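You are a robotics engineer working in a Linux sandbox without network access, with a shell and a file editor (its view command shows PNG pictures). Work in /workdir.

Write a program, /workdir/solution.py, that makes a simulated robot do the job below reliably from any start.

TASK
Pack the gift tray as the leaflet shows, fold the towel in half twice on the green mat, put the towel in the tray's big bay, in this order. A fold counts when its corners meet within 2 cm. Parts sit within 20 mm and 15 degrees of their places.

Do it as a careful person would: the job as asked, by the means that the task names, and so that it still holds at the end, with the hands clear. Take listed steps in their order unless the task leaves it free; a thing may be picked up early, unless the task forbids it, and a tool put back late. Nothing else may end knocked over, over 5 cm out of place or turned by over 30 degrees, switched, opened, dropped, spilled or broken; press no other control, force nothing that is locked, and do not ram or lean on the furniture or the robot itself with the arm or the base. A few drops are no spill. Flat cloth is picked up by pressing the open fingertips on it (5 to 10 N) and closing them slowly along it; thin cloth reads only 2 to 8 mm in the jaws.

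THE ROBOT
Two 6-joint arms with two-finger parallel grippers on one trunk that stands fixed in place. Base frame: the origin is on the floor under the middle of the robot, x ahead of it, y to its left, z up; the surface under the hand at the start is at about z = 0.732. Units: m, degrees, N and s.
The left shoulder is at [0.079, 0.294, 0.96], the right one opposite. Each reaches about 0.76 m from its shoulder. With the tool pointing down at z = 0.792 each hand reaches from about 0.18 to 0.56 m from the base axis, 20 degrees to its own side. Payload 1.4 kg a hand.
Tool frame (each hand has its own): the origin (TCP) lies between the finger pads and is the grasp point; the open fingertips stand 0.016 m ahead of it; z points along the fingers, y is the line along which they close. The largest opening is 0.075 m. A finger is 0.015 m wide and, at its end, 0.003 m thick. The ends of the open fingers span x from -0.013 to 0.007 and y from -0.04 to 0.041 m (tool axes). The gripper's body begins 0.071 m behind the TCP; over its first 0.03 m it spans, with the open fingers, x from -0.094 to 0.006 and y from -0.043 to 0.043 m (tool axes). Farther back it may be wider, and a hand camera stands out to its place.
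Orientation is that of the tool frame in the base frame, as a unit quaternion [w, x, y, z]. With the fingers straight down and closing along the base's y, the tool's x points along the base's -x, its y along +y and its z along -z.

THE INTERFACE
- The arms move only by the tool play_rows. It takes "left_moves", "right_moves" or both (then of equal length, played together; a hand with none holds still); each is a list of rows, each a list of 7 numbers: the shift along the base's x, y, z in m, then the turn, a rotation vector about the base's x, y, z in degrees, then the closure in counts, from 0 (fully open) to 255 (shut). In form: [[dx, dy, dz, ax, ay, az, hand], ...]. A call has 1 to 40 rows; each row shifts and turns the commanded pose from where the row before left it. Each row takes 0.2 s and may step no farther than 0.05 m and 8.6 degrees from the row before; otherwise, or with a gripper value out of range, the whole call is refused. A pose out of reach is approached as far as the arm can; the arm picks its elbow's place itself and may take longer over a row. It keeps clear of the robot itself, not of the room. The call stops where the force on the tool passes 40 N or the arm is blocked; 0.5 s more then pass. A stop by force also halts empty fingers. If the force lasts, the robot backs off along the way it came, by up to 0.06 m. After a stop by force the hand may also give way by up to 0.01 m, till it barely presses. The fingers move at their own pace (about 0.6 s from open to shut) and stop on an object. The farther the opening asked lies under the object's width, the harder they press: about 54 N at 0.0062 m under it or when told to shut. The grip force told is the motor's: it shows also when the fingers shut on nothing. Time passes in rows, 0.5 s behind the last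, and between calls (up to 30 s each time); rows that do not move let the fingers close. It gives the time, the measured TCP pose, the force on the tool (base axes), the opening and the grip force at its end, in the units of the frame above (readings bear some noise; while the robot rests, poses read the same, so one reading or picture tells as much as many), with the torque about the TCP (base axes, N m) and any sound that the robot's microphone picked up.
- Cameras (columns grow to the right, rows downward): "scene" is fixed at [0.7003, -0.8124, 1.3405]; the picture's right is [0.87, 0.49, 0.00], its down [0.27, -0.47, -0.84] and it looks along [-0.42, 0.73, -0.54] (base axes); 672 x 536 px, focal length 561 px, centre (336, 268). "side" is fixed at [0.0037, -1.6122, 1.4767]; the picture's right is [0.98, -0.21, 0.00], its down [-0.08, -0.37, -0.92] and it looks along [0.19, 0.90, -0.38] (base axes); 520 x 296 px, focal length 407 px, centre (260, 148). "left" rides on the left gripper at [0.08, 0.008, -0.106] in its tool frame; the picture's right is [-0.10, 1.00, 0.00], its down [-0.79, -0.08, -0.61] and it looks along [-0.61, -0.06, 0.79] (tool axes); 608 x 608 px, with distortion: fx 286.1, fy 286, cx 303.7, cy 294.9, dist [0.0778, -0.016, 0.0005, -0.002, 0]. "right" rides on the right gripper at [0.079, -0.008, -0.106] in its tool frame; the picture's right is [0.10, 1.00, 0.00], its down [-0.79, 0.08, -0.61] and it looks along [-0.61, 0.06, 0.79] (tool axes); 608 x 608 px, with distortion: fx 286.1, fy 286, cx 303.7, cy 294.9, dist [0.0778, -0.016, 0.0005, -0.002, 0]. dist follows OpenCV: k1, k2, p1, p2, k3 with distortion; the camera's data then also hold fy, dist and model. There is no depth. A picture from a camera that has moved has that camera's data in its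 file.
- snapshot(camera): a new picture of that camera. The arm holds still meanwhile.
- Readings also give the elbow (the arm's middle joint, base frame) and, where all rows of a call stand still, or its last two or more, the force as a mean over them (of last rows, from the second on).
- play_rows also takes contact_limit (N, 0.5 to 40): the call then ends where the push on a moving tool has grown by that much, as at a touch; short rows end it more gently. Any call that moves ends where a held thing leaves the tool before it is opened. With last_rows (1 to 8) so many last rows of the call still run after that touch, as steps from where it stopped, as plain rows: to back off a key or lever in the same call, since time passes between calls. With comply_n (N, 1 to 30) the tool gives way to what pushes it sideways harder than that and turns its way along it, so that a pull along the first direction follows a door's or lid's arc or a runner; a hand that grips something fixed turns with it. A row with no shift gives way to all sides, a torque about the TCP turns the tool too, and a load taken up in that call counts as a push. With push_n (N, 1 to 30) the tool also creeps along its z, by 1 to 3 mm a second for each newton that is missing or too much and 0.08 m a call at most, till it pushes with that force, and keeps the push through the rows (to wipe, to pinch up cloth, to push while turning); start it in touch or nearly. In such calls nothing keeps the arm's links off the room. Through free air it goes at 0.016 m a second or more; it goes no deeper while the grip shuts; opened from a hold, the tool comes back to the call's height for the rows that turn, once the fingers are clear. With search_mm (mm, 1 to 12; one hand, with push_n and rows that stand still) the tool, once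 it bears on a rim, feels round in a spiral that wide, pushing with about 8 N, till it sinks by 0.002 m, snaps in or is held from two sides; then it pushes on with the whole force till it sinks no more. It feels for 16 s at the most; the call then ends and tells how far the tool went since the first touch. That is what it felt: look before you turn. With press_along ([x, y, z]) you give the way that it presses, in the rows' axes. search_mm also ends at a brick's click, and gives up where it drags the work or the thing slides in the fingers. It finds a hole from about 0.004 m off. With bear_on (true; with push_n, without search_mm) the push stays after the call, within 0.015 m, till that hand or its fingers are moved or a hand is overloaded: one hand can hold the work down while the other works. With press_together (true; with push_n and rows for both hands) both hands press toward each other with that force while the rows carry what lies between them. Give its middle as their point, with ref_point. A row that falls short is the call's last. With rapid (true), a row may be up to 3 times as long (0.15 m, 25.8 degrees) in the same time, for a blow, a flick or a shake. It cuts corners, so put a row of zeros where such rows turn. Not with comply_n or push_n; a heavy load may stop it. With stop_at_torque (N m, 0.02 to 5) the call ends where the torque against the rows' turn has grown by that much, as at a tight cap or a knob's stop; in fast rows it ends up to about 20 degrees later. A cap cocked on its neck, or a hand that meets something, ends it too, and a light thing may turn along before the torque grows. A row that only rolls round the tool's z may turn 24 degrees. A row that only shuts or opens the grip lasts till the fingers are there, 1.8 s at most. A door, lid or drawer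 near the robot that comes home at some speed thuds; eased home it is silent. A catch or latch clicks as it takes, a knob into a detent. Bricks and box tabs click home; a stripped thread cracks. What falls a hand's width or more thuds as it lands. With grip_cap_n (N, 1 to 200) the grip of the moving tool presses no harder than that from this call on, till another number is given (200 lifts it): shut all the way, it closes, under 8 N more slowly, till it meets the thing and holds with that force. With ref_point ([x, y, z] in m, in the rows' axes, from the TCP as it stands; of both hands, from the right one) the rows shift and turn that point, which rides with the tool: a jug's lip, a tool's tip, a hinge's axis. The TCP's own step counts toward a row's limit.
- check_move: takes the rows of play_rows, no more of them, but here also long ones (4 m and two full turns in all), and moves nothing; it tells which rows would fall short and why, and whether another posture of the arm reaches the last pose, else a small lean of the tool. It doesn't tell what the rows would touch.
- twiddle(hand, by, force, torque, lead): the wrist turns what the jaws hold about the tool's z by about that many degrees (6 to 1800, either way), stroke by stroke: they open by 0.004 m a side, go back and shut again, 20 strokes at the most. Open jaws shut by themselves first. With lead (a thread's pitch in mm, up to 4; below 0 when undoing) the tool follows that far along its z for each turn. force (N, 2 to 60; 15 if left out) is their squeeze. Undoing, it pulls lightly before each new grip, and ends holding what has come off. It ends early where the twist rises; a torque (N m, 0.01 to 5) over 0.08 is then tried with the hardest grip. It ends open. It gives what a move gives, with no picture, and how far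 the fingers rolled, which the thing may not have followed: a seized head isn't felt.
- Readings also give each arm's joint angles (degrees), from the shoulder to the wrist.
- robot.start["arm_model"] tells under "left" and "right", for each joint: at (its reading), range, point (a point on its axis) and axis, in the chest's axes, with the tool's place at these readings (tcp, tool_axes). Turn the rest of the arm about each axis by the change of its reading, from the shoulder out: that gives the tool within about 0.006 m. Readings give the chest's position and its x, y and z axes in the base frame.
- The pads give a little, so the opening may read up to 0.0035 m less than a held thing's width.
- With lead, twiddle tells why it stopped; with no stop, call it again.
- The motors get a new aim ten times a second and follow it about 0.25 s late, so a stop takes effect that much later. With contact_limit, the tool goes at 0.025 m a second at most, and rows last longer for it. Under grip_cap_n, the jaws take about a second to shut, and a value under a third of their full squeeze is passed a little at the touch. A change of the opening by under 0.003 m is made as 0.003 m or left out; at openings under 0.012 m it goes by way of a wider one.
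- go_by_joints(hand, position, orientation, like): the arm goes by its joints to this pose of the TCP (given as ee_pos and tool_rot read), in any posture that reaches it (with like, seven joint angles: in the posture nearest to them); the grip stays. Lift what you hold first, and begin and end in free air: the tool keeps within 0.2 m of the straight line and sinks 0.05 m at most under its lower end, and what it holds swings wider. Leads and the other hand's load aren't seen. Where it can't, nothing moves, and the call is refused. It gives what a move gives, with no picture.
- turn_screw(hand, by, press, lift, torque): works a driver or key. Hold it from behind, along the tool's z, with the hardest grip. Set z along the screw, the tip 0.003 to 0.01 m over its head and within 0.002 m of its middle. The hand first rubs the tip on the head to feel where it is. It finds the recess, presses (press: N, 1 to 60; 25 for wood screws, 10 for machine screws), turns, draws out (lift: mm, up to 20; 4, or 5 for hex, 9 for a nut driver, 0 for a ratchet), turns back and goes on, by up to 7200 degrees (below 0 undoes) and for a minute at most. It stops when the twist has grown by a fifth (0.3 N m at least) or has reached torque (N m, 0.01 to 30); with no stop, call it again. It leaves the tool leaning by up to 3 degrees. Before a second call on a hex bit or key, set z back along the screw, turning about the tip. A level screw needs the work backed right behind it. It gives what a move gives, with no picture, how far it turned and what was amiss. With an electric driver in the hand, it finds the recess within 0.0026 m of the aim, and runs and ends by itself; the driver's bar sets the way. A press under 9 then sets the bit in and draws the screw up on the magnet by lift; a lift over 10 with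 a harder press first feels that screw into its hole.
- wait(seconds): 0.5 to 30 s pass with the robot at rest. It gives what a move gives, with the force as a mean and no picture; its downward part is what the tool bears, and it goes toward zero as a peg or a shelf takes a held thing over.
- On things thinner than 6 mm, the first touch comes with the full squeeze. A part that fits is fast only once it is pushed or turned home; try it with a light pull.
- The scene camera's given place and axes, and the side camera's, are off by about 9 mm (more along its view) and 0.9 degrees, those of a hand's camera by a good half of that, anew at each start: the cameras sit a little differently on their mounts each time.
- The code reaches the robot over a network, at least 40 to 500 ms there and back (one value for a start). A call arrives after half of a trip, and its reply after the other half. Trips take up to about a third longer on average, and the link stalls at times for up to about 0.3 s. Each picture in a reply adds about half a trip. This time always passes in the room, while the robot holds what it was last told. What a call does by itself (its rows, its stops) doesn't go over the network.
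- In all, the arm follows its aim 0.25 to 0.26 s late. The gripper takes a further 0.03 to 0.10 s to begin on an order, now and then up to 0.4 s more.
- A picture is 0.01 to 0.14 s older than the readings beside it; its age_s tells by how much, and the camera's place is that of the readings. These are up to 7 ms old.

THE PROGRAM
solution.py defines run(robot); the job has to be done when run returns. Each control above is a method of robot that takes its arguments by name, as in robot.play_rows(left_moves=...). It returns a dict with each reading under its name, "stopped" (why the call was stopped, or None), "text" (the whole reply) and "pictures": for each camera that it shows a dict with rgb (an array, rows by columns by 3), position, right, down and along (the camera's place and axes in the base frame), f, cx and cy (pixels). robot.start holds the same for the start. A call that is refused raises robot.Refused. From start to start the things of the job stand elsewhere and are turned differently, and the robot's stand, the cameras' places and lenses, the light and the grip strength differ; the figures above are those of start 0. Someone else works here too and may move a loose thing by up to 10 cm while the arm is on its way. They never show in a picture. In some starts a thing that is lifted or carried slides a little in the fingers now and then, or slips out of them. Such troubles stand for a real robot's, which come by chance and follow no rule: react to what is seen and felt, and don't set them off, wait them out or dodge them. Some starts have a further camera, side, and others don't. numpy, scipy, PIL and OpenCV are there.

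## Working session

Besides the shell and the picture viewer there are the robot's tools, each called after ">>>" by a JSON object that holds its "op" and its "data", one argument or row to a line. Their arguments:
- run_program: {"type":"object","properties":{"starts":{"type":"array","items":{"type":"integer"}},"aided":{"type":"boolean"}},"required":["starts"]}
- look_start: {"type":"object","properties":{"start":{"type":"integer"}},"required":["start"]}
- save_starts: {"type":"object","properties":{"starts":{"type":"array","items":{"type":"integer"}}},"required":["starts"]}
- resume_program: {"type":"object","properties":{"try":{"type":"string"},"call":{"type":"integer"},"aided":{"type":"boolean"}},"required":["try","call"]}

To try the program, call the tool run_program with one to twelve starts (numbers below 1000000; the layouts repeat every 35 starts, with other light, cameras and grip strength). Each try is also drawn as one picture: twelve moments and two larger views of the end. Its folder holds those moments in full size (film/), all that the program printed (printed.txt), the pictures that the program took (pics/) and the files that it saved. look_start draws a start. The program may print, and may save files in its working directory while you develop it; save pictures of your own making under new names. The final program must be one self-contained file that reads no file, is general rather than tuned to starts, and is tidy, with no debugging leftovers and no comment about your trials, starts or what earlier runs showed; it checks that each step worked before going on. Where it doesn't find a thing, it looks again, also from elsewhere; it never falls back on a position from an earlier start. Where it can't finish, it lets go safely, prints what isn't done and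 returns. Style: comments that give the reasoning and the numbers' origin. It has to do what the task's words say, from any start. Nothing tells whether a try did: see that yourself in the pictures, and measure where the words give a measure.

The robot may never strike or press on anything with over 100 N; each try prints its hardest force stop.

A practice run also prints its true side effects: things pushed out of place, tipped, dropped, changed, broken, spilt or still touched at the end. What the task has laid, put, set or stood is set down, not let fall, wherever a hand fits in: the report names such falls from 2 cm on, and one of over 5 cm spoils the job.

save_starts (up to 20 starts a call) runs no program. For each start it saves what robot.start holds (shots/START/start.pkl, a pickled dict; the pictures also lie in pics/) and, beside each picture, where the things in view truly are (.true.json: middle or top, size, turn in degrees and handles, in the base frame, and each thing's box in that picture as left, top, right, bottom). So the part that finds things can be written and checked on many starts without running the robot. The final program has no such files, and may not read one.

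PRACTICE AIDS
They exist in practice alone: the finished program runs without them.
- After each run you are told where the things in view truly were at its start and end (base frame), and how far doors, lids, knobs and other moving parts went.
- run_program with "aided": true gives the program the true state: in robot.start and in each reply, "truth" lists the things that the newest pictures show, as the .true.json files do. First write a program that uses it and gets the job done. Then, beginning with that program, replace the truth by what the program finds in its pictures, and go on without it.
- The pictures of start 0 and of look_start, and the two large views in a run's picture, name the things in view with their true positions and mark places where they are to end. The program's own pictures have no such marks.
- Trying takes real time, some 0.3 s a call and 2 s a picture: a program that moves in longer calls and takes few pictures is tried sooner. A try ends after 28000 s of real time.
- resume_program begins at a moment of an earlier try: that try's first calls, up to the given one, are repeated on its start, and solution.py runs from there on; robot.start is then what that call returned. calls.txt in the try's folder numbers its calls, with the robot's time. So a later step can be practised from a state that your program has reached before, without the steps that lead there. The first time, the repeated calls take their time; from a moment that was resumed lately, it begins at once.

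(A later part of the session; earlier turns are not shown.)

```bash
cd /workdir/dev; cat build.py aid.py spy.py e12.py e17.py e22.py; cat rc.py t_s4.py t_w.py
```

```text
import glob,sys
def source(upto='z'):
    return ''.join(open(f).read() for f in sorted(glob.glob('/workdir/src/[a-z]_*.py')) if f.split('/')[-1][0]<=upto)
def load(upto='z'):
    import types; m=types.ModuleType('sol'); sys.modules['sol']=m; open('/workdir/dev/_sol.py','w').write(source(upto)); exec(compile(source(upto),'/workdir/dev/_sol.py','exec'),m.__dict__); return m
if __name__=='__main__':
    s=source()
    for f in sys.argv[1:]: s+='\n'+open('/workdir/dev/'+f).read()
    open('/workdir/solution.py','w').write(s)
# ---- development harness (never part of the final program)
import pickle, time, traceback
np.set_printoptions(linewidth=220,suppress=True,precision=4)
def out(*a):
    with open('out.txt','a') as f: print(*a,file=f)
class Tap:
    """logs calls and keeps pictures"""
    def __init__(s,robot):
        s.robot=robot; s.start=robot.start; s.Refused=robot.Refused; s.log=[]; s.last=robot.start; s.T={}; s.n=0; s.t0=time.time(); s.note(robot.start)
    def note(s,r):
        T=r.get('truth') or []; T=T['things'] if isinstance(T,dict) else T
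        for t in T: s.T[t['name']]=t
        return T
    def play_rows(s,**k):
        t=time.time(); r=s.robot.play_rows(**k); s.last=r; s.n+=1
        hs=[h for h in HANDS if h+'_moves' in k]
        out('#%d t%.1f (%.0f+%.1f)'%(s.n,r['t'],t-s.t0,time.time()-t),len(k[hs[0]+'_moves']),{a:b for a,b in k.items() if 'moves' not in a} or '',*[x for h in hs for x in (h[0],r[h+'_ee_pos'],np.delete(r[h+'_joint angles'],2).round().astype(int),'F',r[h+'_contact_force'],'w',r[h+'_gripper_width'],r[h+'_grasp_force'])],r['stopped'] or '', [l for l in r['text'].split('\n') if 'sound' in l.lower() or 'heard' in l.lower()] or '')
        return r
    def snapshot(s,camera):
        t=time.time(); r=s.robot.snapshot(camera=camera); s.n+=1; T=s.note(r)
        s.log.append(dict(n=s.n,cam=camera,pic=dict(r['pictures'][camera]),truth=T,read={k:v for k,v in s.last.items() if k not in('pictures','truth','text')}))
        out('#%d snap'%s.n,camera,'idx',len(s.log)-1,'(%.1f)'%(time.time()-t))
        return r
    def save(s,**extra):
        pickle.dump(dict(log=s.log,T=s.T,**extra),open('log.pkl','wb'))
_pic=Arms.picture
def _picture(self,hand):
    v=_pic(self,hand); self.robot.log[-1].update(joints=v.joints,slack=v.slack,opening=v.opening,view=None); return v
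Arms.picture=_picture
def gauge(arms,T):
    m=T['green mat']; return arms.calibration.mat@inverse(flat_pose(*m['top'][:2],MAT_Z,wrap(m['yaw']+90,180)))
NAMES=['blue left-foot slide','blue right-foot slide','soap bar','nail brush','bubble bath']
real_run=run
def run(robot):
    tap=Tap(robot); arms=Arms(tap)
    try: arms=experiment(tap,arms) or arms
    except Exception: out(traceback.format_exc()); print(traceback.format_exc().strip().split("\n")[-1])
    tap.save(state=arms.calibration.state,cov=arms.calibration.covariance,gains=arms.gains)
def checkpoint(tap,obj):
    class P(pickle.Pickler):
        def persistent_id(s,o):
            if o is tap: return 'tap'
            if isinstance(o,type) and o.__name__ in globals() and globals()[o.__name__] is o: return 'cls:'+o.__name__
    with open('ck_%d.pkl'%tap.n,'wb') as f: P(f).dump((obj,tap.T))
    out('CHECKPOINT',tap.n)
def restore(tap,run,n):
    class U(pickle.Unpickler):
        def persistent_load(s,p): return tap if p=='tap' else globals()[p[4:]]
    obj,T=U(open(f'/workdir/runs/{run}/ck_{n}.pkl','rb')).load(); tap.T={**T,**tap.T}; tap.n=n; return obj
# ---- logs what the program believes against the truth (if aided)
def part_truth(tap,arms,part,like=None):
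    n=NAMES[['left slide','right slide','soap','brush','bottle'].index(part.name)]; t=tap.T.get(n)
    if t is None or 'green mat' not in tap.T: return None,{}
    F=gauge(arms,tap.T)@flat_pose(*t['centre'][:2],t['foot_top_z'][0],t['yaw']+(90 if 'slide' in n else 0))
    if like is not None:
        F=min((F@flat_pose(0,0,0,u-part.turns[0]) for u in (part.turns if len(part.turns)<4 else range(360))),key=lambda f:gap(f,like)[1])
    return F,t
def show(F): return 'None' if F is None else '(%.0f,%.0f,%.0f|%.0f t%.0f)'%(*F[:3,3]*1e3,yaw_of(F),np.degrees(np.arccos(np.clip(F[2,2],-1,1))))
def perr(sc,part,P):
    if P is None: return 'LOST'
    F,t=part_truth(sc.arms.robot,sc.arms,part,P)
    if F is None: return show(P)
    e=(carry(P,part.middle)-carry(gauge(sc.arms,sc.arms.robot.T),t['centre']))*1e3
    return '%s err %s yaw %.0f truetilt %d'%(show(P),e.round().astype(int),yaw_of(inverse(F)@P),t['tilt'])
def spy(cls,name,after):
    f=getattr(cls,name)
    def g(self,*a,**k):
        t=time.process_time(); r=f(self,*a,**k); after(self,a,r,time.process_time()-t); return r
    setattr(cls,name,g)
def _mark(sc,part,kind,prior):
    sc.arms.robot.log[-1].update(part=part.name,kind=kind,prior=prior,state=sc.arms.calibration.state.copy())
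_last={}
spy(Scene,'match',lambda s,a,r,t:_last.__setitem__(a[0].name,r))
spy(Scene,'look',lambda s,a,r,t:s.arms.robot.log[-1].update(camera=r.camera,tool=r.tool,state=s.arms.calibration.state.copy(),poses={p.name:p.pose for p in s.parts}))
spy(Scene,'recheck',lambda s,a,r,t:(_mark(s,a[0],'rest',a[0].pose),out('RECHECK',a[0].name,r,perr(s,a[0],a[0].pose),'q%.2f s%.2f'%_last[a[0].name][2:],[(p.name,'q%.2f s%.2f'%_last[p.name][2:]) for p in s.parts if p.pose is None] or '')))
spy(Scene,'search',lambda s,a,r,t:out('SEARCHED',a[0].name,perr(s,a[0],a[0].pose),'%.0fs'%t))
spy(Scene,'examine',lambda s,a,r,t:out('EXAMINED',a[0].name,r,a[1].round(3)))
spy(Scene,"inspect",lambda s,a,r,t:out("INSPECTED",a[0].name,perr(s,a[0],a[0].pose),s.is_packed(a[0])))
spy(Scene,"follow_tray",lambda s,a,r,t:out("!TRAY",show(s.arms.calibration.tray)))
spy(Planner,"tug",lambda s,a,r,t:out("TUG",s.part.name,r and (r[0],r[2])))
spy(Scene,'explore',lambda s,a,r,t:[out('FOUND',p.name,perr(s,p,p.pose)) for p in s.parts]+[out('explore %.0fs'%t)])
def _slid(m,a,r,t):
    P=m.arms.tool(m.hand)@m.held; _mark(m.scene,m.part,'held',P); q=_last[m.part.name]
    out('SLID' if r else 'INHAND',m.part.name,perr(m.scene,m.part,P),'q%.2f s%.2f'%q[2:],'w',m.arms.opening[m.hand])
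spy(Move,'has_slid',_slid)
for _n in ('approach','close','carry','lower','deliver'): spy(Move,_n,lambda m,a,r,t,_n=_n:r or out('FAILED',_n,m.part.name))
spy(Part,'lose',lambda p,a,r,t:out('LOSE',p.name,p.hint.round(3)))
def _plan(P,a,pl,t):
    part=P.part
    if not pl: return out('PLAN NONE',part.name)
    g=part.grips[pl.grip]; T=part.pose@g
    out('PLAN',part.name,pl.hand,'c%.1f'%pl.cost,'tilt%d'%np.degrees(np.arcsin(-T[2,0])),'pin',((g[:3,3]+g[:3,:3]@PINCH)*1e3).round(),'hd%d'%np.degrees(np.arctan2(-g[0,1],g[1,1])),'w%d o%d'%(part.width(pl.grip)*1e3,pl.opening*1e3),'goal',show(pl.goal),'%.1fs'%t)
spy(Planner,'next_move',_plan)
def report(tap,sc):
    tap.snapshot('scene')
    for p in sc.parts:
        F,t=part_truth(tap,sc.arms,p)
        if F is not None: F=inverse(sc.arms.calibration.tray)@F; print(p.name,((F[:2,3]-p.place)*1e3).round(),round(yaw_of(F)),end='; ')
def mm(arms,p): return (carry(inverse(arms.calibration.mat),p)*1e3).round(1).tolist()
def tcorners(tap,arms,label='',snap=False):
    if snap and 'towel' in tap.T: tap.snapshot('scene')
    if 'towel' not in tap.T: return np.zeros((4,3))
    t=tap.T['towel']; G=gauge(arms,tap.T); c=carry(G,np.array(t.get('own_corners') or t['corners']))
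    L=carry(inverse(arms.calibration.mat),c)*1e3; d=lambda i,j:(L[i]-L[j])[:2].round().astype(int).tolist()
    out('TOWEL',label,L.round().astype(int).tolist(),'c1-c0',d(1,0),'c2-c3',d(2,3),'c2-c0',d(2,0),'c3-c0',d(3,0))
    return L
def flat_spread(L): return round(max(np.linalg.norm((a-b)[:2]) for a in L for b in L))
def _meas(T,a,r,t):
    f=inverse(T.arms.calibration.mat)@T.frame; out('MEASURED',T.layers,(f[:2,3]*1e3).round(),round(yaw_of(f),1),[mm(T.arms,c)[:2] for c in T.corners.values()]); tcorners(T.arms.robot,T.arms,'m%d'%T.layers)
    T.arms.robot.log[-1].update(towel=(T.layers,T.frame,T.half))
spy(Towel,'measure',_meas)
def _pinch(T,a,r,t):
    out('PINCH' if r else '!PINCH FAILED',T.layers,[T.arms.opening[h] for h in a[2]],r and {h:round(p.inset*1e3,1) for h,p in r.items()},'corners',[mm(T.arms,T.corner(a[0],al))[:2] for al in a[1].values()])
spy(Towel,'pinch',_pinch)
spy(Towel,'left_behind',lambda T,a,r,t:r and out('!LEFT BEHIND'))
def _pose(T,a,r,t,n):
    R=(r[0] if isinstance(r,tuple) else r); out(n,a[0] if isinstance(a[0],str) else '',mm(T.arms,carry(R,(0,0,.016))),'z',R[:3,2].round(2),'y',R[:3,1].round(2),r[1] if isinstance(r,tuple) else '')
for _n in ('pinch_pose','landing_pose','hanging_pose'): spy(Towel,_n,lambda T,a,r,t,_n=_n:_pose(T,a,r,t,_n))
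_look=Scene.look
def _tl(s,h):
    v=_look(s,h)
    if getattr(s,'tw',0) and s.arms.opening[h]<.015: tcorners(s.arms.robot,s.arms,'held'); out('  tip',mm(s.arms,carry(v.tool,(0,0,.016))))
    return v
Scene.look=_tl
_grip=Arms.grip
def _tg(s,hands,opening,rows=1,**o):
    rel=rows==4 and opening>.04 and 'towel' in s.robot.T and getattr(s,'tw',0)
    if rel:
        for h in hands: s.picture(h)
        tcorners(s.robot,s,'landed'); out('  LANDED',{h:mm(s,carry(s.tool(h),(0,0,.016))) for h in hands})
    return _grip(s,hands,opening,rows,**o)
Arms.grip=_tg
def variant(options):
    import os,random; v=random.Random(os.urandom(8)).choice(options); out('VARIANT',v); print('V',v,end=' '); return v
def towel_part(tap,sc):
    arms=sc.arms; sc.tw=arms.tw=1; T=Towel(sc); T.measure(); checkpoint(tap,T)
    T.fold(FAR,{'right':RIGHT,'left':LEFT},range(0,50,5),.055,{'right':.012*RIGHT,'left':.003*RIGHT}); checkpoint(tap,T); L=tcorners(tap,arms); print('F1',(L[1]-L[0])[:2].round(),(L[2]-L[3])[:2].round(),end=' ')
    T.fold(LEFT,{'left':NEAR},[0],.08,{'left':.001*RIGHT}); checkpoint(tap,T); L=tcorners(tap,arms); print('F2',(L[1:]-L[0])[:,:2].round().astype(int).tolist(),flat_spread(L),end=' ')
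    globals()['PEEL']=variant((0.,.05,.09)); T.stow(); sc.look_at(carry(arms.calibration.tray,(0,.09,0)),.28,steep=True); L=tcorners(tap,arms,'stowed'); print('S',(L[1:]-L[0])[:,:2].round().astype(int).tolist(),flat_spread(L))
    for h in HANDS: sc.go(h,PARKED[h])
def experiment(tap,arms):
    sc=Scene(arms); sc.explore(); towel_part(tap,sc)
# towel only, with structured records
import random,os
R=random.Random(os.urandom(8)); REC=[]
def local(arms,F): return inverse(arms.calibration.mat)@F
def rec(kind,T,hands=(),snap=False,**k):
    arms=T.arms; tap=arms.robot
    if snap:
        for h in hands: T.scene.look(h)
    t=tap.T.get('towel'); c=None if t is None else carry(inverse(arms.calibration.mat)@gauge(arms,tap.T),np.array(t.get('own_corners') or t['corners']))
    REC.append(dict(kind=kind,n=tap.n,layers=T.layers,truth=c,frame=local(arms,T.frame),seen={w:carry(inverse(arms.calibration.mat),p) for w,p in T.corners.items()},
        tool={h:local(arms,arms.tool(h)) for h in hands},w={h:arms.opening[h] for h in hands},G={h:arms.squeeze[h] for h in hands},F={h:arms.force[h] for h in hands},J={h:arms.joints[h] for h in hands},mat=arms.calibration.mat,tray=arms.calibration.tray,**k))
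    pickle.dump(dict(rec=REC,V=VAR),open('rec.pkl','wb'))
TW=[]; VAR={}
spy(Towel,'__init__',lambda T,a,r,t:TW.append(T))
spy(Towel,'measure',lambda T,a,r,t:rec('measured',T))
spy(Towel,'pinch',lambda T,a,r,t:rec('pinched',T,list(a[2]),snap=bool(r),ok=r and {h:(p.inset,carry(inverse(T.arms.calibration.mat),p.farthest)) for h,p in r.items()},planned={h:local(T.arms,p) for h,p in a[2].items()}))
spy(Towel,'let_go',lambda T,a,r,t:rec('left',T,list(a[0]),planned={h:local(T.arms,p) for h,p in a[0].items()}))
spy(Towel,'stow',lambda T,a,r,t:rec('stowed',T))
_send=Arms.send
def _s(s,poses,openings,**o):
    hs=list(poses); last=openings[hs[0]][-1]; T=TW and TW[-1].frame is not None and TW[-1]
    shut=T and last==0 and s.opening[hs[0]]>.025; opens=T and last>0 and s.asked_opening[hs[0]]==0
    if shut: rec('pressed',T,hs)
    if opens: rec('landed',T,hs,snap=True)
    r=_send(s,poses,openings,**o)
    if shut: rec('shut',T,hs,stopped=r)
    if opens: rec('opened',T,hs)
    return r
Arms.send=_s
def _f1(T,a,r,t): L=tcorners(T.arms.robot,T.arms); out('F1',(L[1]-L[0])[:2].round(),(L[2]-L[3])[:2].round())
def _f2(T,a,r,t): L=tcorners(T.arms.robot,T.arms); out('F2',(L[1:]-L[0])[:,:2].round().astype(int).tolist(),flat_spread(L))
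def _st(T,a,r,t): L=tcorners(T.arms.robot,T.arms); out('FS',(L[1:]-L[0])[:,:2].round().astype(int).tolist(),flat_spread(L))
spy(Towel,'fold_first',_f1); spy(Towel,'fold_second',_f2); spy(Towel,'stow',_st)
def choose(): pass
def experiment(tap,arms):
    choose(); out('VARIANT',VAR); sc=Scene(arms); sc.explore(); T=Towel(sc); checkpoint(tap,T)
    T.fold_first(); T.fold_second(); T.stow(); withdraw(sc)
# whole job with structured records (after e17.py)
import resource
SC=[]
spy(Scene,'__init__',lambda s,a,r,t:SC.append(s))
def rss(): return resource.getrusage(resource.RUSAGE_SELF).ru_maxrss//1024
spy(Towel,'draw_in',lambda T,a,r,t:(out('DRAWN',mm(T.arms,fingertips(r))),rec('drawn',T,['left'],snap=True)))
def experiment(tap,arms):
    choose(); out('VARIANT',VAR)
    try: real_run(tap)
    except Exception: out(traceback.format_exc()); print(traceback.format_exc()[-300:])
    out('RSS',rss()); tap.snapshot('scene'); sc=SC[0]; txt=[]
    for p in sc.parts:
        F,t=part_truth(tap,sc.arms,p)
        if F is not None: F=inverse(sc.arms.calibration.tray)@F; txt+=[p.name,((F[:2,3]-p.place)*1e3).round(),round(yaw_of(F))]
    out('PARTS',*txt); return sc.arms
from ld import *
import glob,sys
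def recs(runs):
    for f in sorted(sum((glob.glob(f'/workdir/runs/{r}*/rec.pkl') for r in runs),[])):
        d=pickle.load(open(f,'rb')); yield f.split('/')[-2].replace('start',''),d['V'],d['rec']
def tilt(t): return np.degrees(np.arcsin(-t[2,0]))
def cycle(R,L):
    """the records of the last pinch with L layers"""
    ks=[k for k,r in enumerate(R) if r['layers']==L and r['kind']=='pinched' and r['ok']]
    if not ks: return None
    k=ks[-1]; o={'pinched':R[k],'tries':sum(r['layers']==L and r['kind']=='pinched' for r in R)}
    for r in R[:k]:
        if r['kind'] in('measured','pressed','shut') and r['layers']==L: o[r['kind']]=r
    for r in R[k+1:]:
        if r['kind'] in('landed','opened','left') and r['layers']==L: o.setdefault(r['kind'],r)
        if r['kind'] in('measured','stowed'): o['after']=r; break
    return o if 'after' in o else None
def fmt(r): return ' '.join(v if isinstance(v,str) else '%s %.1f'%(k,v) if k=='w' else '%s %.0f'%(k,v) for k,v in r.items())
def stats(rows,key):
    K=[k for k,v in rows[0].items() if not isinstance(v,str)]; A=np.array([[r[k] for k in K] for r in rows],float)
    with np.errstate(all='ignore'): print('  N',len(A),*['%s %.1f±%.1f(%.1f)'%(k,A[:,i].mean(),A[:,i].std(),np.corrcoef(A[:,i],A[:,K.index(key)])[0,1]) for i,k in enumerate(K) if A[:,i].std()>0])
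def tip(r,h): return fingertips(r['tool'][h])*1e3
def f1(runs):
    rows=[]
    for n,V,R in recs(runs):
        c=cycle(R,1)
        if not c: continue
        ini,pin,lan,fin=(c[k]['truth']*1e3 for k in('measured','pinched','landed','after'))
        for b,t,h in zip((0,3),(1,2),('right','left')):
            P,S,A,B=(tip(c[k],h) for k in('pressed','shut','landed','left')); e=np.interp(P[1],ini[[1,2],1],ini[[1,2],0]); o=c['pressed']['w'][h]*1e3
            rows.append(dict(run=n,h=h[0],o=o,tries=c['tries'],stop=bool(c['shut']['stopped']),tilt=tilt(c['pressed']['tool'][h]),bite=e-P[0]+o/2,pz=P[2],Fz=c['pressed']['F'][h][2],cx=S[0]-P[0],w=c['landed']['w'][h]*1e3,G=c['landed']['G'][h],
               inj=(262-1e3*(c['pinched']['ok'][h][1][0]-c['landed']['seen'][(-1,1 if h=='left' else -1)][0])) if isinstance(c['pinched']['ok'][h],tuple) else 0,seen=c['landed']['seen'][(-1,1 if h=='left' else -1)][0]*1e3-pin[b,0],slide=pin[b,0]-ini[b,0],slide2=lan[b,0]-pin[b,0],slide3=fin[b,0]-lan[b,0],land=A[0]-lan[b,0],z=A[2],flap=A[0]-fin[t,0],res=fin[t,0]-fin[b,0],resy=fin[t,1]-fin[b,1],cz=fin[t,2]))
    return rows
def f2(runs):
    rows=[]; h='left'
    for n,V,R in recs(runs):
        c=cycle(R,2)
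        if not c: continue
        ini,pin,lan,fin=(c[k]['truth']*1e3 for k in('measured','pinched','landed','after')); P,S,A=(tip(c[k],h) for k in('pressed','shut','landed')); o=c['pressed']['w'][h]*1e3; tl=c['landed']['tool'][h]
        rows.append(dict(run=n,V=str(V),tries=c['tries'],tilt=tilt(c['pressed']['tool'][h]),ltilt=tilt(tl),lbank=np.degrees(np.arcsin(tl[2,1]*np.sign(tl[1,1]))),bite=ini[3,1]-P[1]+o/2,cy=S[1]-P[1],w=c['landed']['w'][h]*1e3,
           slide=pin[0,1]-ini[0,1],slide2=lan[0,1]-pin[0,1],slide3=fin[0,1]-lan[0,1],land=A[1]-lan[0,1],z=A[2],flap3=A[1]-fin[3,1],flap2=A[1]-fin[2,1],f1y=ini[2,1]-ini[3,1],y1=fin[1,1]-fin[0,1],y2=fin[2,1]-fin[0,1],y3=fin[3,1]-fin[0,1],
           dx2=(fin[2,0]-A[0])-(ini[2,0]-P[0]),dx3=(fin[3,0]-A[0])-(ini[3,0]-P[0]),x1=fin[1,0]-fin[0,0],x2=fin[2,0]-fin[0,0],x3=fin[3,0]-fin[0,0],z3=fin[3,2],S=spread(fin)))
    return rows
def spread(L): return max(np.linalg.norm((a-b)[:2]) for a in L for b in L)
def f3(runs):
    rows=[]; h='right'
    for n,V,R in recs(runs):
        c=cycle(R,4)
        if not c: continue
        ini,fin=(c[k]['truth']*1e3 for k in('measured','after')); P,S,A=(tip(c[k],h) for k in('pressed','shut','landed')); o=c['pressed']['w'][h]*1e3
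        a=(ini-ini[0])[:,:2]@[[0,1],[-1,0]]; d=(fin-fin[0])[:,:2]; e=d-a
        rows.append(dict(run=n,o=o,tries=c['tries'],stop=bool(c['shut']['stopped']),bite=P[1]-ini[0,1]+o/2,cy=S[1]-P[1],w=c['landed']['w'][h]*1e3,flap=fin[0,0]-A[0],du1=e[1,0],du2=e[2,0],du3=e[3,0],dv1=e[1,1],dv2=e[2,1],dv3=e[3,1],u1=d[1,0],u2=d[2,0],u3=d[3,0],v1=d[1,1],v2=d[2,1],v3=d[3,1],z3=fin[3,2],S0=spread(ini),S=spread(fin)))
    return rows
if __name__=='__main__':
    runs=sys.argv[2:]
    if '1' in sys.argv[1]:
        rows=f1(runs)
        for h in 'rl':
            for r in sorted((r for r in rows if r['h']==h),key=lambda r:(round(r['o']/2),r['flap'])): print(fmt(r))
            stats([r for r in rows if r['h']==h],'flap')
    for k,f,key in(('2',f2,'flap3'),('3',f3,'du1')):
        if k in sys.argv[1]:
            rows=f(runs); [print(fmt(r)) for r in rows]; stats(rows,key)
from rc import *
for n,V,R in recs(sys.argv[2:]):
    L=int(sys.argv[1])
    for k,r in enumerate(R):
        if r['kind']=='pressed' and r['layers']==L:
            h=list(r['tool'])[-1]; S=[q for q in R[k+1:k+3] if q['kind']=='shut']; p=next((q for q in R[k:] if q['kind']=='pinched'),None)
            if p is None or r['w'][h]<.03: continue
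            t=r['tool'][h]; o=r['w'][h]; tips=[carry(t,(.003,s*o/2,.016))[2]*1e3 for s in(-1,1)]
            print(n,'tilt %2.0f'%tilt(t),'J',r['J'][h].round().astype(int),'tips z %.1f %.1f'%tuple(sorted(tips)),'F',r['F'][h],'stop' if S[0]['stopped'] else '    ','F',S[0]['F'][h],'move',(tip(S[0],h)-tip(r,h)).round(),'w %.1f %.1f'%(S[0]['w'][h]*1e3,p['w'][h]*1e3),'z',(p['truth'][:,2]*1e3).round() if p['ok'] else 'FAIL')
from rc import *
rows=[]
for n,V,R in recs(sys.argv[1:]):
    c=cycle(R,1)
    if not c: continue
    ini,pin,lan,fin=(c[k]['truth']*1e3 for k in('measured','pinched','landed','after'))
    for b,t,h in zip((0,3),(1,2),('right','left')):
        ok=c['pinched']['ok'][h]
        if not isinstance(ok,tuple): continue
        P,S,A=(tip(c[k],h) for k in('pressed','shut','landed')); w=(-1,1 if h=='left' else -1)
        rows.append((h[0],round(c['pinched']['w'][h]*1e3,1),round(c['pinched']['G'][h]),'shut',round(c['shut']['w'][h]*1e3,1),'slide',round(pin[b,0]-ini[b,0]),'inj',round(262-1e3*(ok[1][0]-c['landed']['seen'][w][0])),'flap',round(A[0]-fin[t,0]),'res',round(fin[t,0]-fin[b,0]),'tilt',round(tilt(c['pressed']['tool'][h])),'bite',round(np.interp(P[1],ini[[1,2],1],ini[[1,2],0])-P[0]+c['pressed']['w'][h]*500),n))
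for r in sorted(rows): print(*r)
```

```bash
cd /workdir/dev; python3 t_s4.py 4 04 039 038 | cut -c1-200; echo; python3 t_s4.py 2 04 | cut -c1-200
```

```text
038_105 tilt  3 J [ 25  22 135  18  90  22] tips z 8.8 9.1 F [-1.2 -1.1 10.2]      F [-1.7 -1.  12.2] move [1. 2. 1.] w 15.2 14.8 z [ 3.  8.  7. 19.]
038_106 tilt  4 J [ 23  30 121  24  92  22] tips z 9.6 9.7 F [-2.6 -1.4 10.5]      F [-1.  -1.8  9.9] move [2. 3. 2.] w 15.1 14.6 z [ 3.  9. 13. 22.]
038_107 tilt  4 J [ 38  32 118  27  87 -52] tips z 10.2 10.4 F [-1.7 -1.2  9.5] stop F [-3.7 -2.3  4.7] move [ 3. -1.  2.] w 41.0 13.9 z [ 3.  9. 15. 20.]
038_107 tilt  3 J [ 38  31 118  27  88 -52] tips z 11.9 12.4 F [-3.7 -2.3  4.7]      F [-1.  -0.9 13. ] move [ 2.  0. -3.] w 14.6 13.9 z [ 3.  9. 15. 20.]
038_107 tilt  9 J [ 32  48  87  47  78 -53] tips z 6.2 18.7 F [-0.5 -0.9  7.3] stop F [-0.3  1.   1.9] move [-12.  -2.   3.] w 14.6 8.6 z [ 3.  8. 14. 19.]
038_107 tilt  4 J [ 35  36 109  30  92  29] tips z 12.2 12.5 F [-1.  -0.7  9.4]      F [-1.3  0.   7.4] move [-1.  0. -2.] w 12.2 12.1 z [ 3. 10.  7.  3.]
038_108 tilt  4 J [ 59  45  92  38  85 -33] tips z 11.2 11.4 F [-1.5 -1.3  6.7] stop F [0.2 0.  1.7] move [ 1. -0.  2.] w 38.3 15.7 z [ 3.  8. 13. 22.]
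038_108 tilt  4 J [ 59  45  92  38  85 -33] tips z 13.2 13.5 F [0.2 0.  1.7] stop F [-0.1  0.1  1.4] move [-1.  1.  1.] w 25.7 15.7 z [ 3.  8. 13. 22.]
038_110 tilt  4 J [ 42  52  80  47  84 -50] tips z 10.9 11.2 F [-2.4 -2.5  6.4]      F [-0.6  0.   6.3] move [ 3.  1. -0.] w 13.9 13.7 z [ 3.  8. 11. 19.]
038_110 tilt 13 J [ 34  68  48  66  72 -58] tips z 3.1 15.7 F [1.  0.7 4.8] stop F [1.4 0.9 1.1] move [-14.  -3.   5.] w 26.0 10.8 z [ 3.  6. 10. 19.]
038_110 tilt  4 J [37 56 72 50 90 33] tips z 13.7 13.7 F [-1.8 -0.4  7.1] stop F [0.4 0.3 2.4] move [-1.  2.  2.] w 39.1 15.8 z [ 3.  9. 14. 21.]
038_110 tilt  4 J [38 56 72 51 89 33] tips z 15.7 15.9 F [0.4 0.3 2.4] stop F [0.5 0.1 1.3] move [0. 2. 1.] w 24.5 15.8 z [ 3.  9. 14. 21.]
038_112 tilt  8 J [ 24  49  88  49  78 -72] tips z -0.8 12.4 F [-4.5 -3.4  6.8]      F [-0.5 -0.6  7. ] move [-10.  -4.   1.] w 10.8 10.6 z [ 3.  9. 14. 21.]
038_112 tilt  4 J [ 35  44  96  37  85 -60] tips z 11.8 12.4 F [-1.5 -0.6  8.3] stop F [-0.3  0.   1.5] move [ 5. -0.  3.] w 33.6 16.0 z [ 4.  4.  7. 11.]
038_112 tilt  4 J [ 35  44  95  37  86 -60] tips z 14.4 15.2 F [-0.3  0.   1.5] stop F [ 0.2 -0.6  1.2] move [1. 0. 1.] w 24.6 16.0 z [ 4.  4.  7. 11.]
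038_116 tilt  4 J [ 43  31 119  26  92  39] tips z 10.5 10.8 F [-1.7 -1.2  9.3]      F [-1.9 -0.9  8.8] move [ 1.  4. -0.] w 13.5 13.2 z [ 3. 10.  3. 32.]
038_117 tilt  4 J [49 50 81 43 95 49] tips z 11.3 11.4 F [-0.7 -1.8  5.7]      F [-3.3 -1.   6.3] move [1. 2. 0.] w 13.7 13.3 z [ 3. 11. 15. 23.]
038_123 tilt  8 J [ 29  25 132  11  87 -63] tips z 0.7 13.9 F [-2.6 -1.4  9.2] stop F [ 0.  -0.3  1.5] move [15.  1.  2.] w 26.0 12.7 z [ 9. 13.  8. 29.]
038_123 tilt  4 J [ 27  40 103  36  87 -56] tips z 10.9 11.1 F [-0.7  0.   8.2]      F [-1.6 -0.7  8.2] move [1. 0. 1.] w 15.5 15.2 z [20.  3.  5. 11.]
038_123 tilt  5 J [22 43 96 38 91 21] tips z 17.0 17.4 F [-1.3 -0.4 10.4]      F [ 2.5 -0.4  9.2] move [ 2. -4.  2.] w 13.6 13.0 z [ 3.  3.  4. 14.]
038_123 tilt  4 J [ 29  40 102  38  86 -59] tips z 15.3 15.5 F [-4.1 -2.7  9.3]      F [0.  0.6 9.1] move [-2. -3. -0.] w 17.0 16.7 z [ 8.  3.  3. 11.]
038_124 tilt  4 J [ 33  56  72  54  86 -58] tips z 10.9 11.2 F [-7.3 -3.6  8.4]      F [0.6 1.  7.4] move [ 4. -1.  2.] w 13.4 12.9 z [ 3.  9. 15. 20.]
038_124 tilt 16 J [ 25  72  40  73  71 -62] tips z 2.6 15.7 F [-3.5 -0.9  5.1] stop F [1.5 0.7 1.5] move [-14.   1.   5.] w 29.9 13.4 z [ 3.  3.  3. 18.]
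038_124 tilt  8 J [ 34  45  97  29  88 -62] tips z 0.5 15.2 F [-2.3 -0.2  5.4]      F [1.7 1.3 4.8] move [14.  3.  4.] w 10.5 10.2 z [ 3.  3.  7. 59.]
038_124 tilt 16 J [ 23  69  48  64  71 -47] tips z 1.0 13.8 F [-1.3 -0.8  5.1]      F [-5.4 -1.7  5.9] move [-14.   3.   5.] w 12.6 12.2 z [ 3.  3.  3. 32.]
039_140 tilt  4 J [ 35  22 135  20  85 -58] tips z 10.0 10.3 F [1.6 3.2 7. ]      F [-1.2 -1.2  9.5] move [6. 1. 1.] w 13.0 12.4 z [ 3.  8. 15. 18.]
039_140 tilt  4 J [ 25  20 138  17  89  20] tips z 11.1 11.1 F [-1.7 -1.6  8.4]      F [-0.2 -0.5 11.3] move [ 0. -0.  1.] w 14.6 14.4 z [ 3.  3. 13. 30.]
039_140 tilt  4 J [ 25  20 138  17  90  32] tips z 9.9 10.0 F [-1.7 -1.2  9.3]      F [-1.8  0.1  8.5] move [ 1.  4. -0.] w 15.0 14.8 z [ 3.  3. 14. 26.]
039_140 tilt  4 J [ 26  20 138  17  90  29] tips z 10.0 10.1 F [-1.  -1.   8.7] stop F [ 0.5 -0.5  3.2] move [0. 4. 2.] w 37.2 16.4 z [ 3.  3. 10. 21.]
039_140 tilt  3 J [ 26  20 137  18  89  30] tips z 11.6 12.2 F [ 0.5 -0.5  3.2]      F [-1.   0.1 12. ] move [ 1.  2. -3.] w 16.8 16.4 z [ 3.  3. 10. 21.]
039_141 tilt  4 J [ 16  27 127  21  91  13] tips z 9.3 9.3 F [-0.9  0.1  7.5]      F [-0.1  0.6  8.8] move [2. 2. 1.] w 11.3 11.1 z [ 8. 15. 18. 30.]
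039_141 tilt  4 J [ 21  31 120  24  92  24] tips z 9.4 9.5 F [-1.7 -0.2  8.5]      F [0.3 0.2 8.8] move [1. 3. 2.] w 12.8 12.6 z [12. 17. 15. 30.]
039_141 tilt  4 J [ 31  30 121  26  87 -62] tips z 9.7 10.0 F [-3.1 -2.5  9.6]      F [-0.3  1.4  8.2] move [6. 1. 1.] w 14.5 14.3 z [ 3.  7. 14. 17.]
039_141 tilt  4 J [ 23  28 125  22  91  20] tips z 10.9 11.2 F [-1.8 -1.   8.5]      F [-1.4 -1.1  8.7] move [ 0. -2. -0.] w 17.2 17.0 z [21. 13.  7. 24.]
039_142 tilt  4 J [ 27  28 125  23  92  28] tips z 9.9 10.0 F [-0.8 -0.4  8.4]      F [-0.3 -1.1  8.6] move [ 1.  3. -0.] w 13.3 13.0 z [ 9. 12. 17. 32.]
039_142 tilt  4 J [ 30  31 119  26  93  36] tips z 10.1 10.3 F [-2.8 -0.5  8. ] stop F [-0.3 -0.7  1.8] move [-0.  1.  3.] w 58.1 16.0 z [ 6.  7. 10. 22.]
039_142 tilt  4 J [ 30  31 118  27  93  36] tips z 13.0 13.2 F [-0.3 -0.7  1.8] stop F [1.4 0.8 2.2] move [ 1.  3. -0.] w 32.2 16.0 z [ 6.  7. 10. 22.]
039_142 tilt  4 J [ 30  31 118  27  92  36] tips z 12.9 13.3 F [1.4 0.8 2.2]      F [-2.3 -1.7  0.6] move [-1. -2. 14.] w 16.0 16.0 z [ 6.  7. 10. 22.]
039_142 tilt  4 J [ 41  35 111  30  88 -51] tips z 13.4 14.1 F [-0.9 -1.4  7.9] stop F [-0.1 -0.4  2.9] move [-4. -2.  2.] w 37.3 12.8 z [ 3.  3.  8. 14.]
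039_142 tilt  4 J [ 41  35 111  32  87 -51] tips z 15.4 15.6 F [-0.1 -0.4  2.9] stop F [ 1.1 -0.1  1.4] move [ 4.  1. -1.] w 20.7 12.8 z [ 3.  3.  8. 14.]
039_142 tilt  4 J [ 30  34 114  28  92  29] tips z 11.5 11.8 F [-1.7 -1.2  7.8]      F [1.3 0.6 7.1] move [ 2.  7. -0.] w 17.1 16.7 z [16. 10. 15. 37.]
039_143 tilt  4 J [ 50  40 102  34  90  48] tips z 11.0 11.1 F [-3.  -3.8  8.4]      F [0.1 0.9 8.6] move [2. 5. 3.] w 14.7 14.3 z [ 3.  8. 13. 26.]
039_145 tilt  4 J [ 44  51  82  45  85 -48] tips z 11.5 11.8 F [-2.2 -1.4  5.7]      F [0.  0.4 5.9] move [0. 1. 0.] w 13.3 12.5 z [ 3.  9. 13. 19.]
039_145 tilt  5 J [34 51 80 46 90 33] tips z 16.8 17.2 F [-2.  -2.   7.6]      F [3.8 2.3 5.5] move [-1.  2. -1.] w 10.3 10.3 z [ 3.  8. 13. 19.]
039_145 tilt  4 J [37 50 83 44 90 42] tips z 11.3 12.0 F [-1.3 -1.2  5.3] stop F [-0.2  0.5  1.2] move [1. 2. 1.] w 26.2 12.9 z [ 3. 22.  3.  3.]
039_145 tilt  4 J [35 54 76 48 90 44] tips z 13.3 13.7 F [4.3 2.3 5.7]      F [-0.8  0.2  4.6] move [ 4. 10. -1.] w 17.9 17.9 z [ 3. 28.  3.  3.]
039_147 tilt  4 J [ 33  38 106  33  85 -59] tips z 11.4 11.4 F [-3.6 -2.8  7.1]      F [-0.4 -0.6  7.8] move [ 4.  0. -0.] w 13.6 13.1 z [ 3.  7. 11. 22.]
039_147 tilt  4 J [ 27  37 107  30  90  22] tips z 13.0 13.3 F [-1.1 -1.4  7. ]      F [-1.2 -1.   7. ] move [-0.  6. -0.] w 17.9 17.8 z [ 7.  8.  7. 21.]
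039_147 tilt  5 J [ 25  38 106  30  90  26] tips z 14.0 14.5 F [-0.4 -2.   8.8] stop F [0.1 0.7 2. ] move [-1.  4.  1.] w 41.0 17.8 z [ 4.  3.  5. 13.]
039_147 tilt  4 J [ 25  38 106  31  90  27] tips z 15.3 16.1 F [0.1 0.7 2. ]      F [-0.1 -0.4 10.4] move [ 1.  2. -3.] w 18.2 17.8 z [ 4.  3.  5. 13.]
039_152 tilt  4 J [48 41 99 34 95 48] tips z 11.2 11.2 F [-1.4 -3.2  6.6] stop F [-1.2  0.   1.3] move [1. 2. 4.] w 35.2 12.3 z [ 3.  8. 14. 22.]
039_152 tilt  4 J [48 41 99 35 94 48] tips z 14.8 15.0 F [-1.2  0.   1.3]      F [-1.4 -0.2 12.2] move [ 1.  3. -5.] w 13.1 12.3 z [ 3.  8. 14. 22.]
039_152 tilt  4 J [51 51 80 44 95 47] tips z 11.0 11.1 F [-2.3 -3.7  7.3] stop F [0.  0.4 1. ] move [-0. 11.  3.] w 36.5 18.6 z [14.  8.  3. 11.]
039_152 tilt  4 J [52 51 79 43 93 47] tips z 12.8 14.4 F [0.  0.4 1. ]      F [-1.2 -2.9 12.1] move [ 0.  1. -4.] w 19.1 18.6 z [14.  8.  3. 11.]
039_158 tilt  4 J [ 14  34 115  29  91  11] tips z 10.5 10.5 F [-2.1  0.1  8.5] stop F [ 0.1 -0.8  1.7] move [-1.  2.  2.] w 36.5 13.0 z [16. 23. 24. 32.]
039_158 tilt  4 J [ 14  33 115  29  90  11] tips z 12.1 12.5 F [ 0.1 -0.8  1.7] stop F [0.4 0.1 2.9] move [1. 0. 0.] w 18.9 13.0 z [16. 23. 24. 32.]
039_158 tilt  4 J [ 28  40 103  37  86 -63] tips z 10.9 10.9 F [-3.  -1.5  7.3]      F [-2.7 -1.5  6.8] move [ 4. -1.  0.] w 13.3 13.0 z [ 3.  5.  6. 16.]
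039_158 tilt  4 J [ 17  41 101  36  91  16] tips z 15.0 15.4 F [-3.   0.8  9.7]      F [0.9 0.4 8.1] move [-0.  5.  0.] w 21.8 21.2 z [21.  4.  5. 22.]
039_159 tilt  4 J [ 34  56  72  54  87 -58] tips z 11.8 12.0 F [-1.1 -0.4  5.9]      F [-4.  -2.6  7. ] move [ 2.  1. -0.] w 9.6 9.3 z [ 3.  9. 17. 20.]
039_159 tilt  4 J [29 55 74 51 92 33] tips z 12.3 12.5 F [2.1 0.8 5.8]      F [0.1 0.3 6.4] move [ 2. -0.  0.] w 12.5 12.2 z [ 3. 21. 11. 13.]
039_159 tilt  4 J [27 58 68 54 92 31] tips z 15.5 15.7 F [-8.2 -4.9  8. ]      F [-1.   0.6  6. ] move [2. 4. 0.] w 17.6 17.3 z [ 6. 25.  3.  9.]
039_159 tilt  5 J [28 54 78 48 92 31] tips z 8.5 9.2 F [-1.8 -0.7  5.1]      F [-1.7 -0.7  5.7] move [1. 6. 1.] w 17.6 17.0 z [32. 27.  4.  3.]
039_161 tilt  4 J [19 50 84 45 91 14] tips z 11.7 11.7 F [-1.1 -0.6  6.9]      F [-2.8 -0.7  5.8] move [2. 2. 0.] w 16.4 16.1 z [ 6. 11. 13. 32.]
040_175 tilt -0 J [ 12  18 144  16  78   7] tips z 2.8 16.3 F [-1.2 -0.3  1.8]      F [ 0.3 -1.2  1.4] move [-6. 28.  4.] w 11.2 10.8 z [ 3. 25. 47. 56.]
040_175 tilt  8 J [ 13  19 142   6  81  20] tips z -1.1 12.2 F [-3.3 -1.  10.8]      F [-0.8 -2.   5.9] move [ 3. 31.  4.] w 11.5 11.5 z [ 3.  6. 29. 70.]
040_175 tilt -0 J [ 14  21 141  13  79  22] tips z -1.5 11.8 F [-1.8 -1.1  9.3]      F [0.1 0.5 7.3] move [ 1. 11.  0.] w 10.8 10.4 z [ 3. 33. 35. 43.]
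040_176 tilt  8 J [  9  24 134  11  82  12] tips z -0.9 12.2 F [-2.2 -1.   8.2] stop F [0.2 0.  2.6] move [ 1. 15.  3.] w 21.6 11.7 z [29. 31. 37. 64.]
040_176 tilt  8 J [ 14  26 131  11  82  16] tips z -0.6 12.9 F [-2.9 -0.3  8.9]      F [-0.2  0.7  6.5] move [ 2. 15.  1.] w 12.8 12.8 z [31. 24. 31. 74.]
040_176 tilt  9 J [ 12  26 132  12  81   9] tips z -0.9 12.4 F [-2.9 -0.2 10. ] stop F [-1.6 -0.8  2.6] move [-2. 25.  3.] w 22.2 11.9 z [33. 34. 35. 73.]
040_177 tilt  8 J [ 20  26 130  12  83  20] tips z -1.3 12.3 F [-2.  -1.2  7.9] stop F [-0.3  0.   1.9] move [-2. 21.  4.] w 22.6 11.7 z [29. 35. 43. 72.]
040_177 tilt  8 J [ 21  29 125  14  83  21] tips z -1.2 12.0 F [-3.3 -0.9  7.8]      F [-1.6 -3.5  6. ] move [-3. 29.  3.] w 11.3 10.9 z [ 3. 18. 35. 63.]
040_177 tilt  8 J [ 24  26 130  12  84  25] tips z -1.0 12.3 F [-2.8 -2.1  8.8] stop F [-0.5 -0.5  0.3] move [ 0. 26.  3.] w 14.8 74.9 z FAIL
040_178 tilt -0 J [ 44  36 112  24  79  39] tips z -1.1 11.8 F [-1.6 -2.1  6.5] stop F [1.5 0.2 1.5] move [-1. 26.  6.] w 18.4 10.8 z [34. 48. 51. 79.]
040_178 tilt -0 J [ 45  37 111  23  80  48] tips z -1.5 11.9 F [-1.9 -2.6  7.3]      F [-0.9 -0.1  5.5] move [ 4. 19.  4.] w 12.8 12.4 z [26. 26. 38. 82.]
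040_178 tilt  8 J [ 45  34 116  16  86  47] tips z -1.2 12.2 F [-3.6 -1.8  7.4]      F [-0.3  1.   6.1] move [ 3. 18.  4.] w 12.4 12.0 z [25. 19. 34. 84.]
040_180 tilt  8 J [ 30  38 109  22  82  28] tips z -0.3 13.0 F [-4.2 -2.6  6.4] stop F [-0.4 -1.   1.1] move [ 1. 23.  5.] w 18.4 11.6 z [30. 34. 46. 81.]
040_180 tilt  8 J [ 30  43 100  26  84  35] tips z -0.9 12.6 F [-2.2 -1.2  7. ] stop F [-0.8 -0.5  0.3] move [ 3. 15.  4.] w 26.3 13.8 z [24. 25. 36. 57.]
040_180 tilt  8 J [ 32  42 102  26  81  25] tips z -0.6 13.1 F [-1.9 -0.2  6.5]      F [-1.1  0.1  5.9] move [ 1. 13.  3.] w 13.3 13.1 z [27. 26. 37. 58.]
040_182 tilt  8 J [ 17  31 121  15  82  18] tips z -1.3 11.8 F [-3.6 -1.1  8.3]      F [-1.3  0.6  6.7] move [ 5. 15.  3.] w 12.1 11.7 z [30. 32. 41. 69.]
040_182 tilt  7 J [ 18  36 113  20  81  15] tips z -1.7 11.3 F [-3.  -0.6  6.9] stop F [ 0.3 -0.1  1.3] move [ 2. 24.  6.] w 21.9 12.8 z [30. 34. 43. 82.]
040_182 tilt  8 J [ 18  36 112  20  81  13] tips z -1.4 11.7 F [-2.5 -1.   7.2] stop F [ 0.3 -1.5  2.4] move [ 0. 25.  7.] w 17.5 12.1 z [28. 34. 38. 76.]
040_187 tilt  8 J [ 43  37 110  18  90  46] tips z -0.7 12.8 F [-1.3 -1.7  8. ]      F [-0.9  0.8  4.1] move [ 3. 15.  1.] w 11.5 11.0 z [21. 28. 35. 72.]
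040_187 tilt  8 J [ 47  39 106  19  91  52] tips z -0.3 14.0 F [-2.9 -3.7  7.2] stop F [ 0.6 -1.   1.7] move [ 4. 25.  7.] w 23.0 12.3 z [29. 27. 26. 52.]
040_187 tilt  8 J [ 45  38 108  19  90  45] tips z -1.0 12.3 F [-0.2 -1.3  6.5]      F [-1.8 -4.6  5.1] move [-0. 31.  6.] w 12.7 12.7 z [28. 35. 34. 53.]
040_193 tilt  8 J [  6  33 119  21  80   5] tips z -0.3 13.2 F [-1.5  0.8  8.1] stop F [-0.5 -0.6  0.9] move [-0. 26.  3.] w 21.9 13.1 z [19. 25. 37. 72.]
040_193 tilt  8 J [  9  35 114  22  81  12] tips z -0.6 12.7 F [-3.   0.2  7.2]      F [-0.2  1.3  6.2] move [ 3. 13.  1.] w 12.9 12.8 z [20. 26. 33. 73.]
040_193 tilt  8 J [ 10  36 113  24  81   9] tips z -0.4 12.8 F [-0.5 -1.4  7.2] stop F [-0.5  0.2  1.3] move [ 1. 12.  2.] w 28.9 11.6 z [19. 28. 31. 70.]
040_194 tilt  8 J [18 48 90 35 83 19] tips z -0.8 12.3 F [-2.7 -1.3  5.2]      F [-2.5 -3.8  6.1] move [ 0. 27.  3.] w 13.5 13.5 z [13. 20. 36. 71.]
040_194 tilt  8 J [22 45 96 31 85 30] tips z -1.0 12.5 F [-4.3 -0.8  8.1]      F [-2.9  0.1  5.9] move [ 5. 14.  4.] w 10.5 10.3 z [20. 25. 43. 71.]
040_194 tilt  8 J [22 46 95 32 86 34] tips z -1.0 12.1 F [-6.2 -1.8  7.2]      F [-2.4 -3.2  4.6] move [ 9. 31.  4.] w 11.0 11.0 z [47. 52. 44. 78.]
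040_209 tilt  4 J [ 21  23 137  15  82  17] tips z -1.7 11.6 F [-2.  -1.6  9.7]      F [-0.4  0.3  9.3] move [ 3. 14.  4.] w 11.9 11.6 z [26. 23. 48. 86.]
040_209 tilt  8 J [ 24  23 136  11  84  22] tips z -1.7 11.2 F [-2.5 -0.8  9. ] stop F [-0.1 -1.3  3.6] move [-0. 23.  4.] w 21.9 12.4 z [24. 23. 44. 67.]
040_209 tilt  7 J [ 25  23 136  11  85  23] tips z -1.6 11.4 F [-3.1 -1.7 10.7] stop F [ 0.6 -1.   2.9] move [-1. 28.  5.] w 15.1 11.9 z [34. 41. 40. 58.]
041_0 tilt  0 J [ 41  25 133  14  80  39] tips z 1.4 14.8 F [-0.9 -0.5  1.2] stop F [ 0.1 -0.2  2. ] move [-0.  6.  2.] w 18.3 11.2 z [ 3. 35. 44. 56.]
041_0 tilt -0 J [ 40  25 133  15  79  36] tips z 2.6 15.6 F [-0.6 -0.2  0.9] stop F [ 0.3 -0.9  1.1] move [3. 8. 2.] w 22.0 10.2 z [29. 30. 40. 42.]
041_11 tilt  0 J [ 41  27 129  17  81  38] tips z 2.1 15.4 F [ 0.1 -1.4 -0.2] stop F [1.2 0.7 2.1] move [1. 6. 2.] w 18.6 11.8 z [ 3. 22. 56. 61.]
041_11 tilt  0 J [ 42  28 127  18  80  32] tips z 1.3 14.7 F [-0.4  0.5  1.2] stop F [ 0.5 -1.   2.1] move [-1.  4.  1.] w 26.4 12.4 z [16. 34. 51. 62.]
041_18 tilt  8 J [ 37  37 112  21  85  34] tips z -0.1 13.0 F [-3.6 -3.1  9. ]      F [-1.8 -0.2  7.4] move [ 4. 17.  5.] w 11.5 11.0 z [28. 33. 46. 58.]
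041_21 tilt  8 J [38 50 86 34 85 33] tips z -0.6 12.4 F [-3.8 -4.   6.3]      F [-2.5 -0.3  4.7] move [ 3. 17.  5.] w 12.5 12.1 z [21. 19. 38. 72.]
041_29 tilt  8 J [ 39  37 110  18  85  36] tips z -1.6 11.9 F [-2.7 -3.   8.5]      F [-0.6  1.6  6.1] move [ 3. 15.  3.] w 11.8 11.3 z [24. 24. 44. 74.]
041_31 tilt  8 J [ 40  38 109  21  88  36] tips z -0.5 12.9 F [-2.1 -2.6  9.3] stop F [-1.2 -0.8  2.5] move [ 2. 15.  4.] w 22.5 12.3 z [25. 19. 38. 82.]
041_50 tilt  8 J [ 39  36 112  18  85  39] tips z -1.3 11.7 F [-0.7 -1.4  6.8]      F [-0.5  0.1  7.3] move [ 5. 15.  3.] w 12.0 11.6 z [16. 33. 44. 83.]
041_52 tilt  8 J [ 40  32 120  18  85  43] tips z -0.4 13.3 F [-2.2 -1.9  8.6]      F [-0.9 -0.1  6.1] move [ 4. 14.  2.] w 12.2 11.6 z [25. 35. 44. 82.]

040_175 tilt -3 J [ 35  30 127  23  81  37] tips z -0.8 6.1 F [-0.5  0.8  7.6]      F [0.6 3.1 6.5] move [  5. -21.   3.] w 6.5 6.5 z [ 3. 15. 40. 24.]
040_176 tilt  7 J [ 34  29 126  15  89  36] tips z -1.3 5.1 F [-4.   2.4 10.5]      F [-0.7  3.6  7.2] move [  1. -17.   1.] w 7.3 6.4 z [ 3.  9. 47. 21.]
040_177 tilt  8 J [ 25  25 134  13  86  29] tips z -1.9 4.5 F [-3.8  2.1  9.6]      F [-2.1  4.2  8.2] move [  1. -16.   2.] w 7.4 6.6 z [ 3.  9. 40. 22.]
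040_178 tilt -12 J [ -6  28 135  30  84  -4] tips z 0.9 7.4 F [-1.4 -0.5 10. ]      F [1.2 4.  5.3] move [ -1. -16.   1.] w 7.2 6.4 z [ 3. 11. 42. 25.]
040_180 tilt  8 J [  6  28 128  15  84   0] tips z -0.7 5.9 F [-1.7 -0.8  9.1]      F [-1.6  3.1  7.3] move [  1. -15.   1.] w 7.4 6.6 z [ 3. 11. 52. 20.]
040_182 tilt  8 J [ 22  30 125  13  84  23] tips z -2.2 4.3 F [-3.9  1.6  7.6]      F [-2.8  3.8  6. ] move [  0. -14.   1.] w 7.5 6.8 z [ 3. 12. 48. 21.]
040_187 tilt  8 J [ -7  22 138  11  81  -2] tips z -1.7 4.9 F [-1.4 -0.8  9.4]      F [0.8 2.6 8.3] move [  2. -17.   0.] w 5.7 5.5 z [ 3. 11. 42. 23.]
040_193 tilt  8 J [ 28  34 116  18  85  28] tips z -1.5 4.9 F [-3.8  2.5  7.5]      F [-1.1  2.5  5.3] move [  2. -16.   1.] w 7.5 6.6 z [ 3. 11. 50. 21.]
040_194 tilt  8 J [ 10  39 108  23  82  13] tips z -1.7 4.7 F [-4.   0.5  7.3]      F [-2.3  2.   5.9] move [  1. -16.   1.] w 8.0 7.5 z [ 3. 16. 51. 22.]
040_209 tilt -4 J [ 26  27 133  21  80  27] tips z -1.3 5.2 F [-2.5  2.   9.5]      F [-0.1  2.8  5.7] move [ -1. -19.   1.] w 7.8 7.3 z [ 3. 12. 54. 24.]
041_0 tilt -4 J [ 35  30 128  24  81  38] tips z -1.5 4.8 F [-2.7  2.5  9.1]      F [-0.3  3.4  7.9] move [ -0. -17.   2.] w 7.1 6.5 z [ 3. 12. 40. 22.]
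041_11 tilt -16 J [ 16  29 136  25  76  20] tips z 0.7 6.9 F [-0.1  0.2  8.3]      F [0.3 3.1 5.8] move [ -2. -16.   2.] w 7.4 6.5 z [ 3. 15. 44. 25.]
041_18 tilt  8 J [ 29  33 119  16  85  29] tips z -1.3 5.2 F [-1.9  1.3  9.8]      F [-1.5  3.2  9.6] move [  1. -16.   2.] w 7.7 6.7 z [ 3. 12. 40. 22.]
041_21 tilt  8 J [ 19  38 110  21  84  21] tips z -1.1 5.4 F [-2.4  1.   7.8]      F [-1.3  2.8  7.4] move [  1. -16.   2.] w 7.3 6.6 z [ 3. 10. 38. 22.]
041_29 tilt  8 J [ 15  26 130  10  84  15] tips z -1.8 4.6 F [-2.8  1.5  9.7]      F [-1.1  3.   8.2] move [  1. -15.   2.] w 7.6 6.5 z [ 3. 12. 39. 19.]
041_31 tilt  8 J [ 20  31 123  16  82  24] tips z -1.8 4.5 F [-1.9  1.8  9. ]      F [-1.6  4.   8.4] move [  1. -16.   2.] w 7.8 6.9 z [ 3. 11. 41. 22.]
041_50 tilt  8 J [ 23  28 127  10  85  22] tips z -2.4 4.1 F [-2.4  0.8  8.9]      F [-2.4  4.   7.8] move [  1. -15.   2.] w 7.6 6.6 z [ 3. 11. 39. 21.]
041_52 tilt  8 J [ 25  26 132  13  88  26] tips z -0.4 5.8 F [-3.9  1.8  8.8]      F [-1.3  4.1  8.7] move [  1. -16.   2.] w 7.8 7.0 z [ 3. 11. 40. 23.]
```

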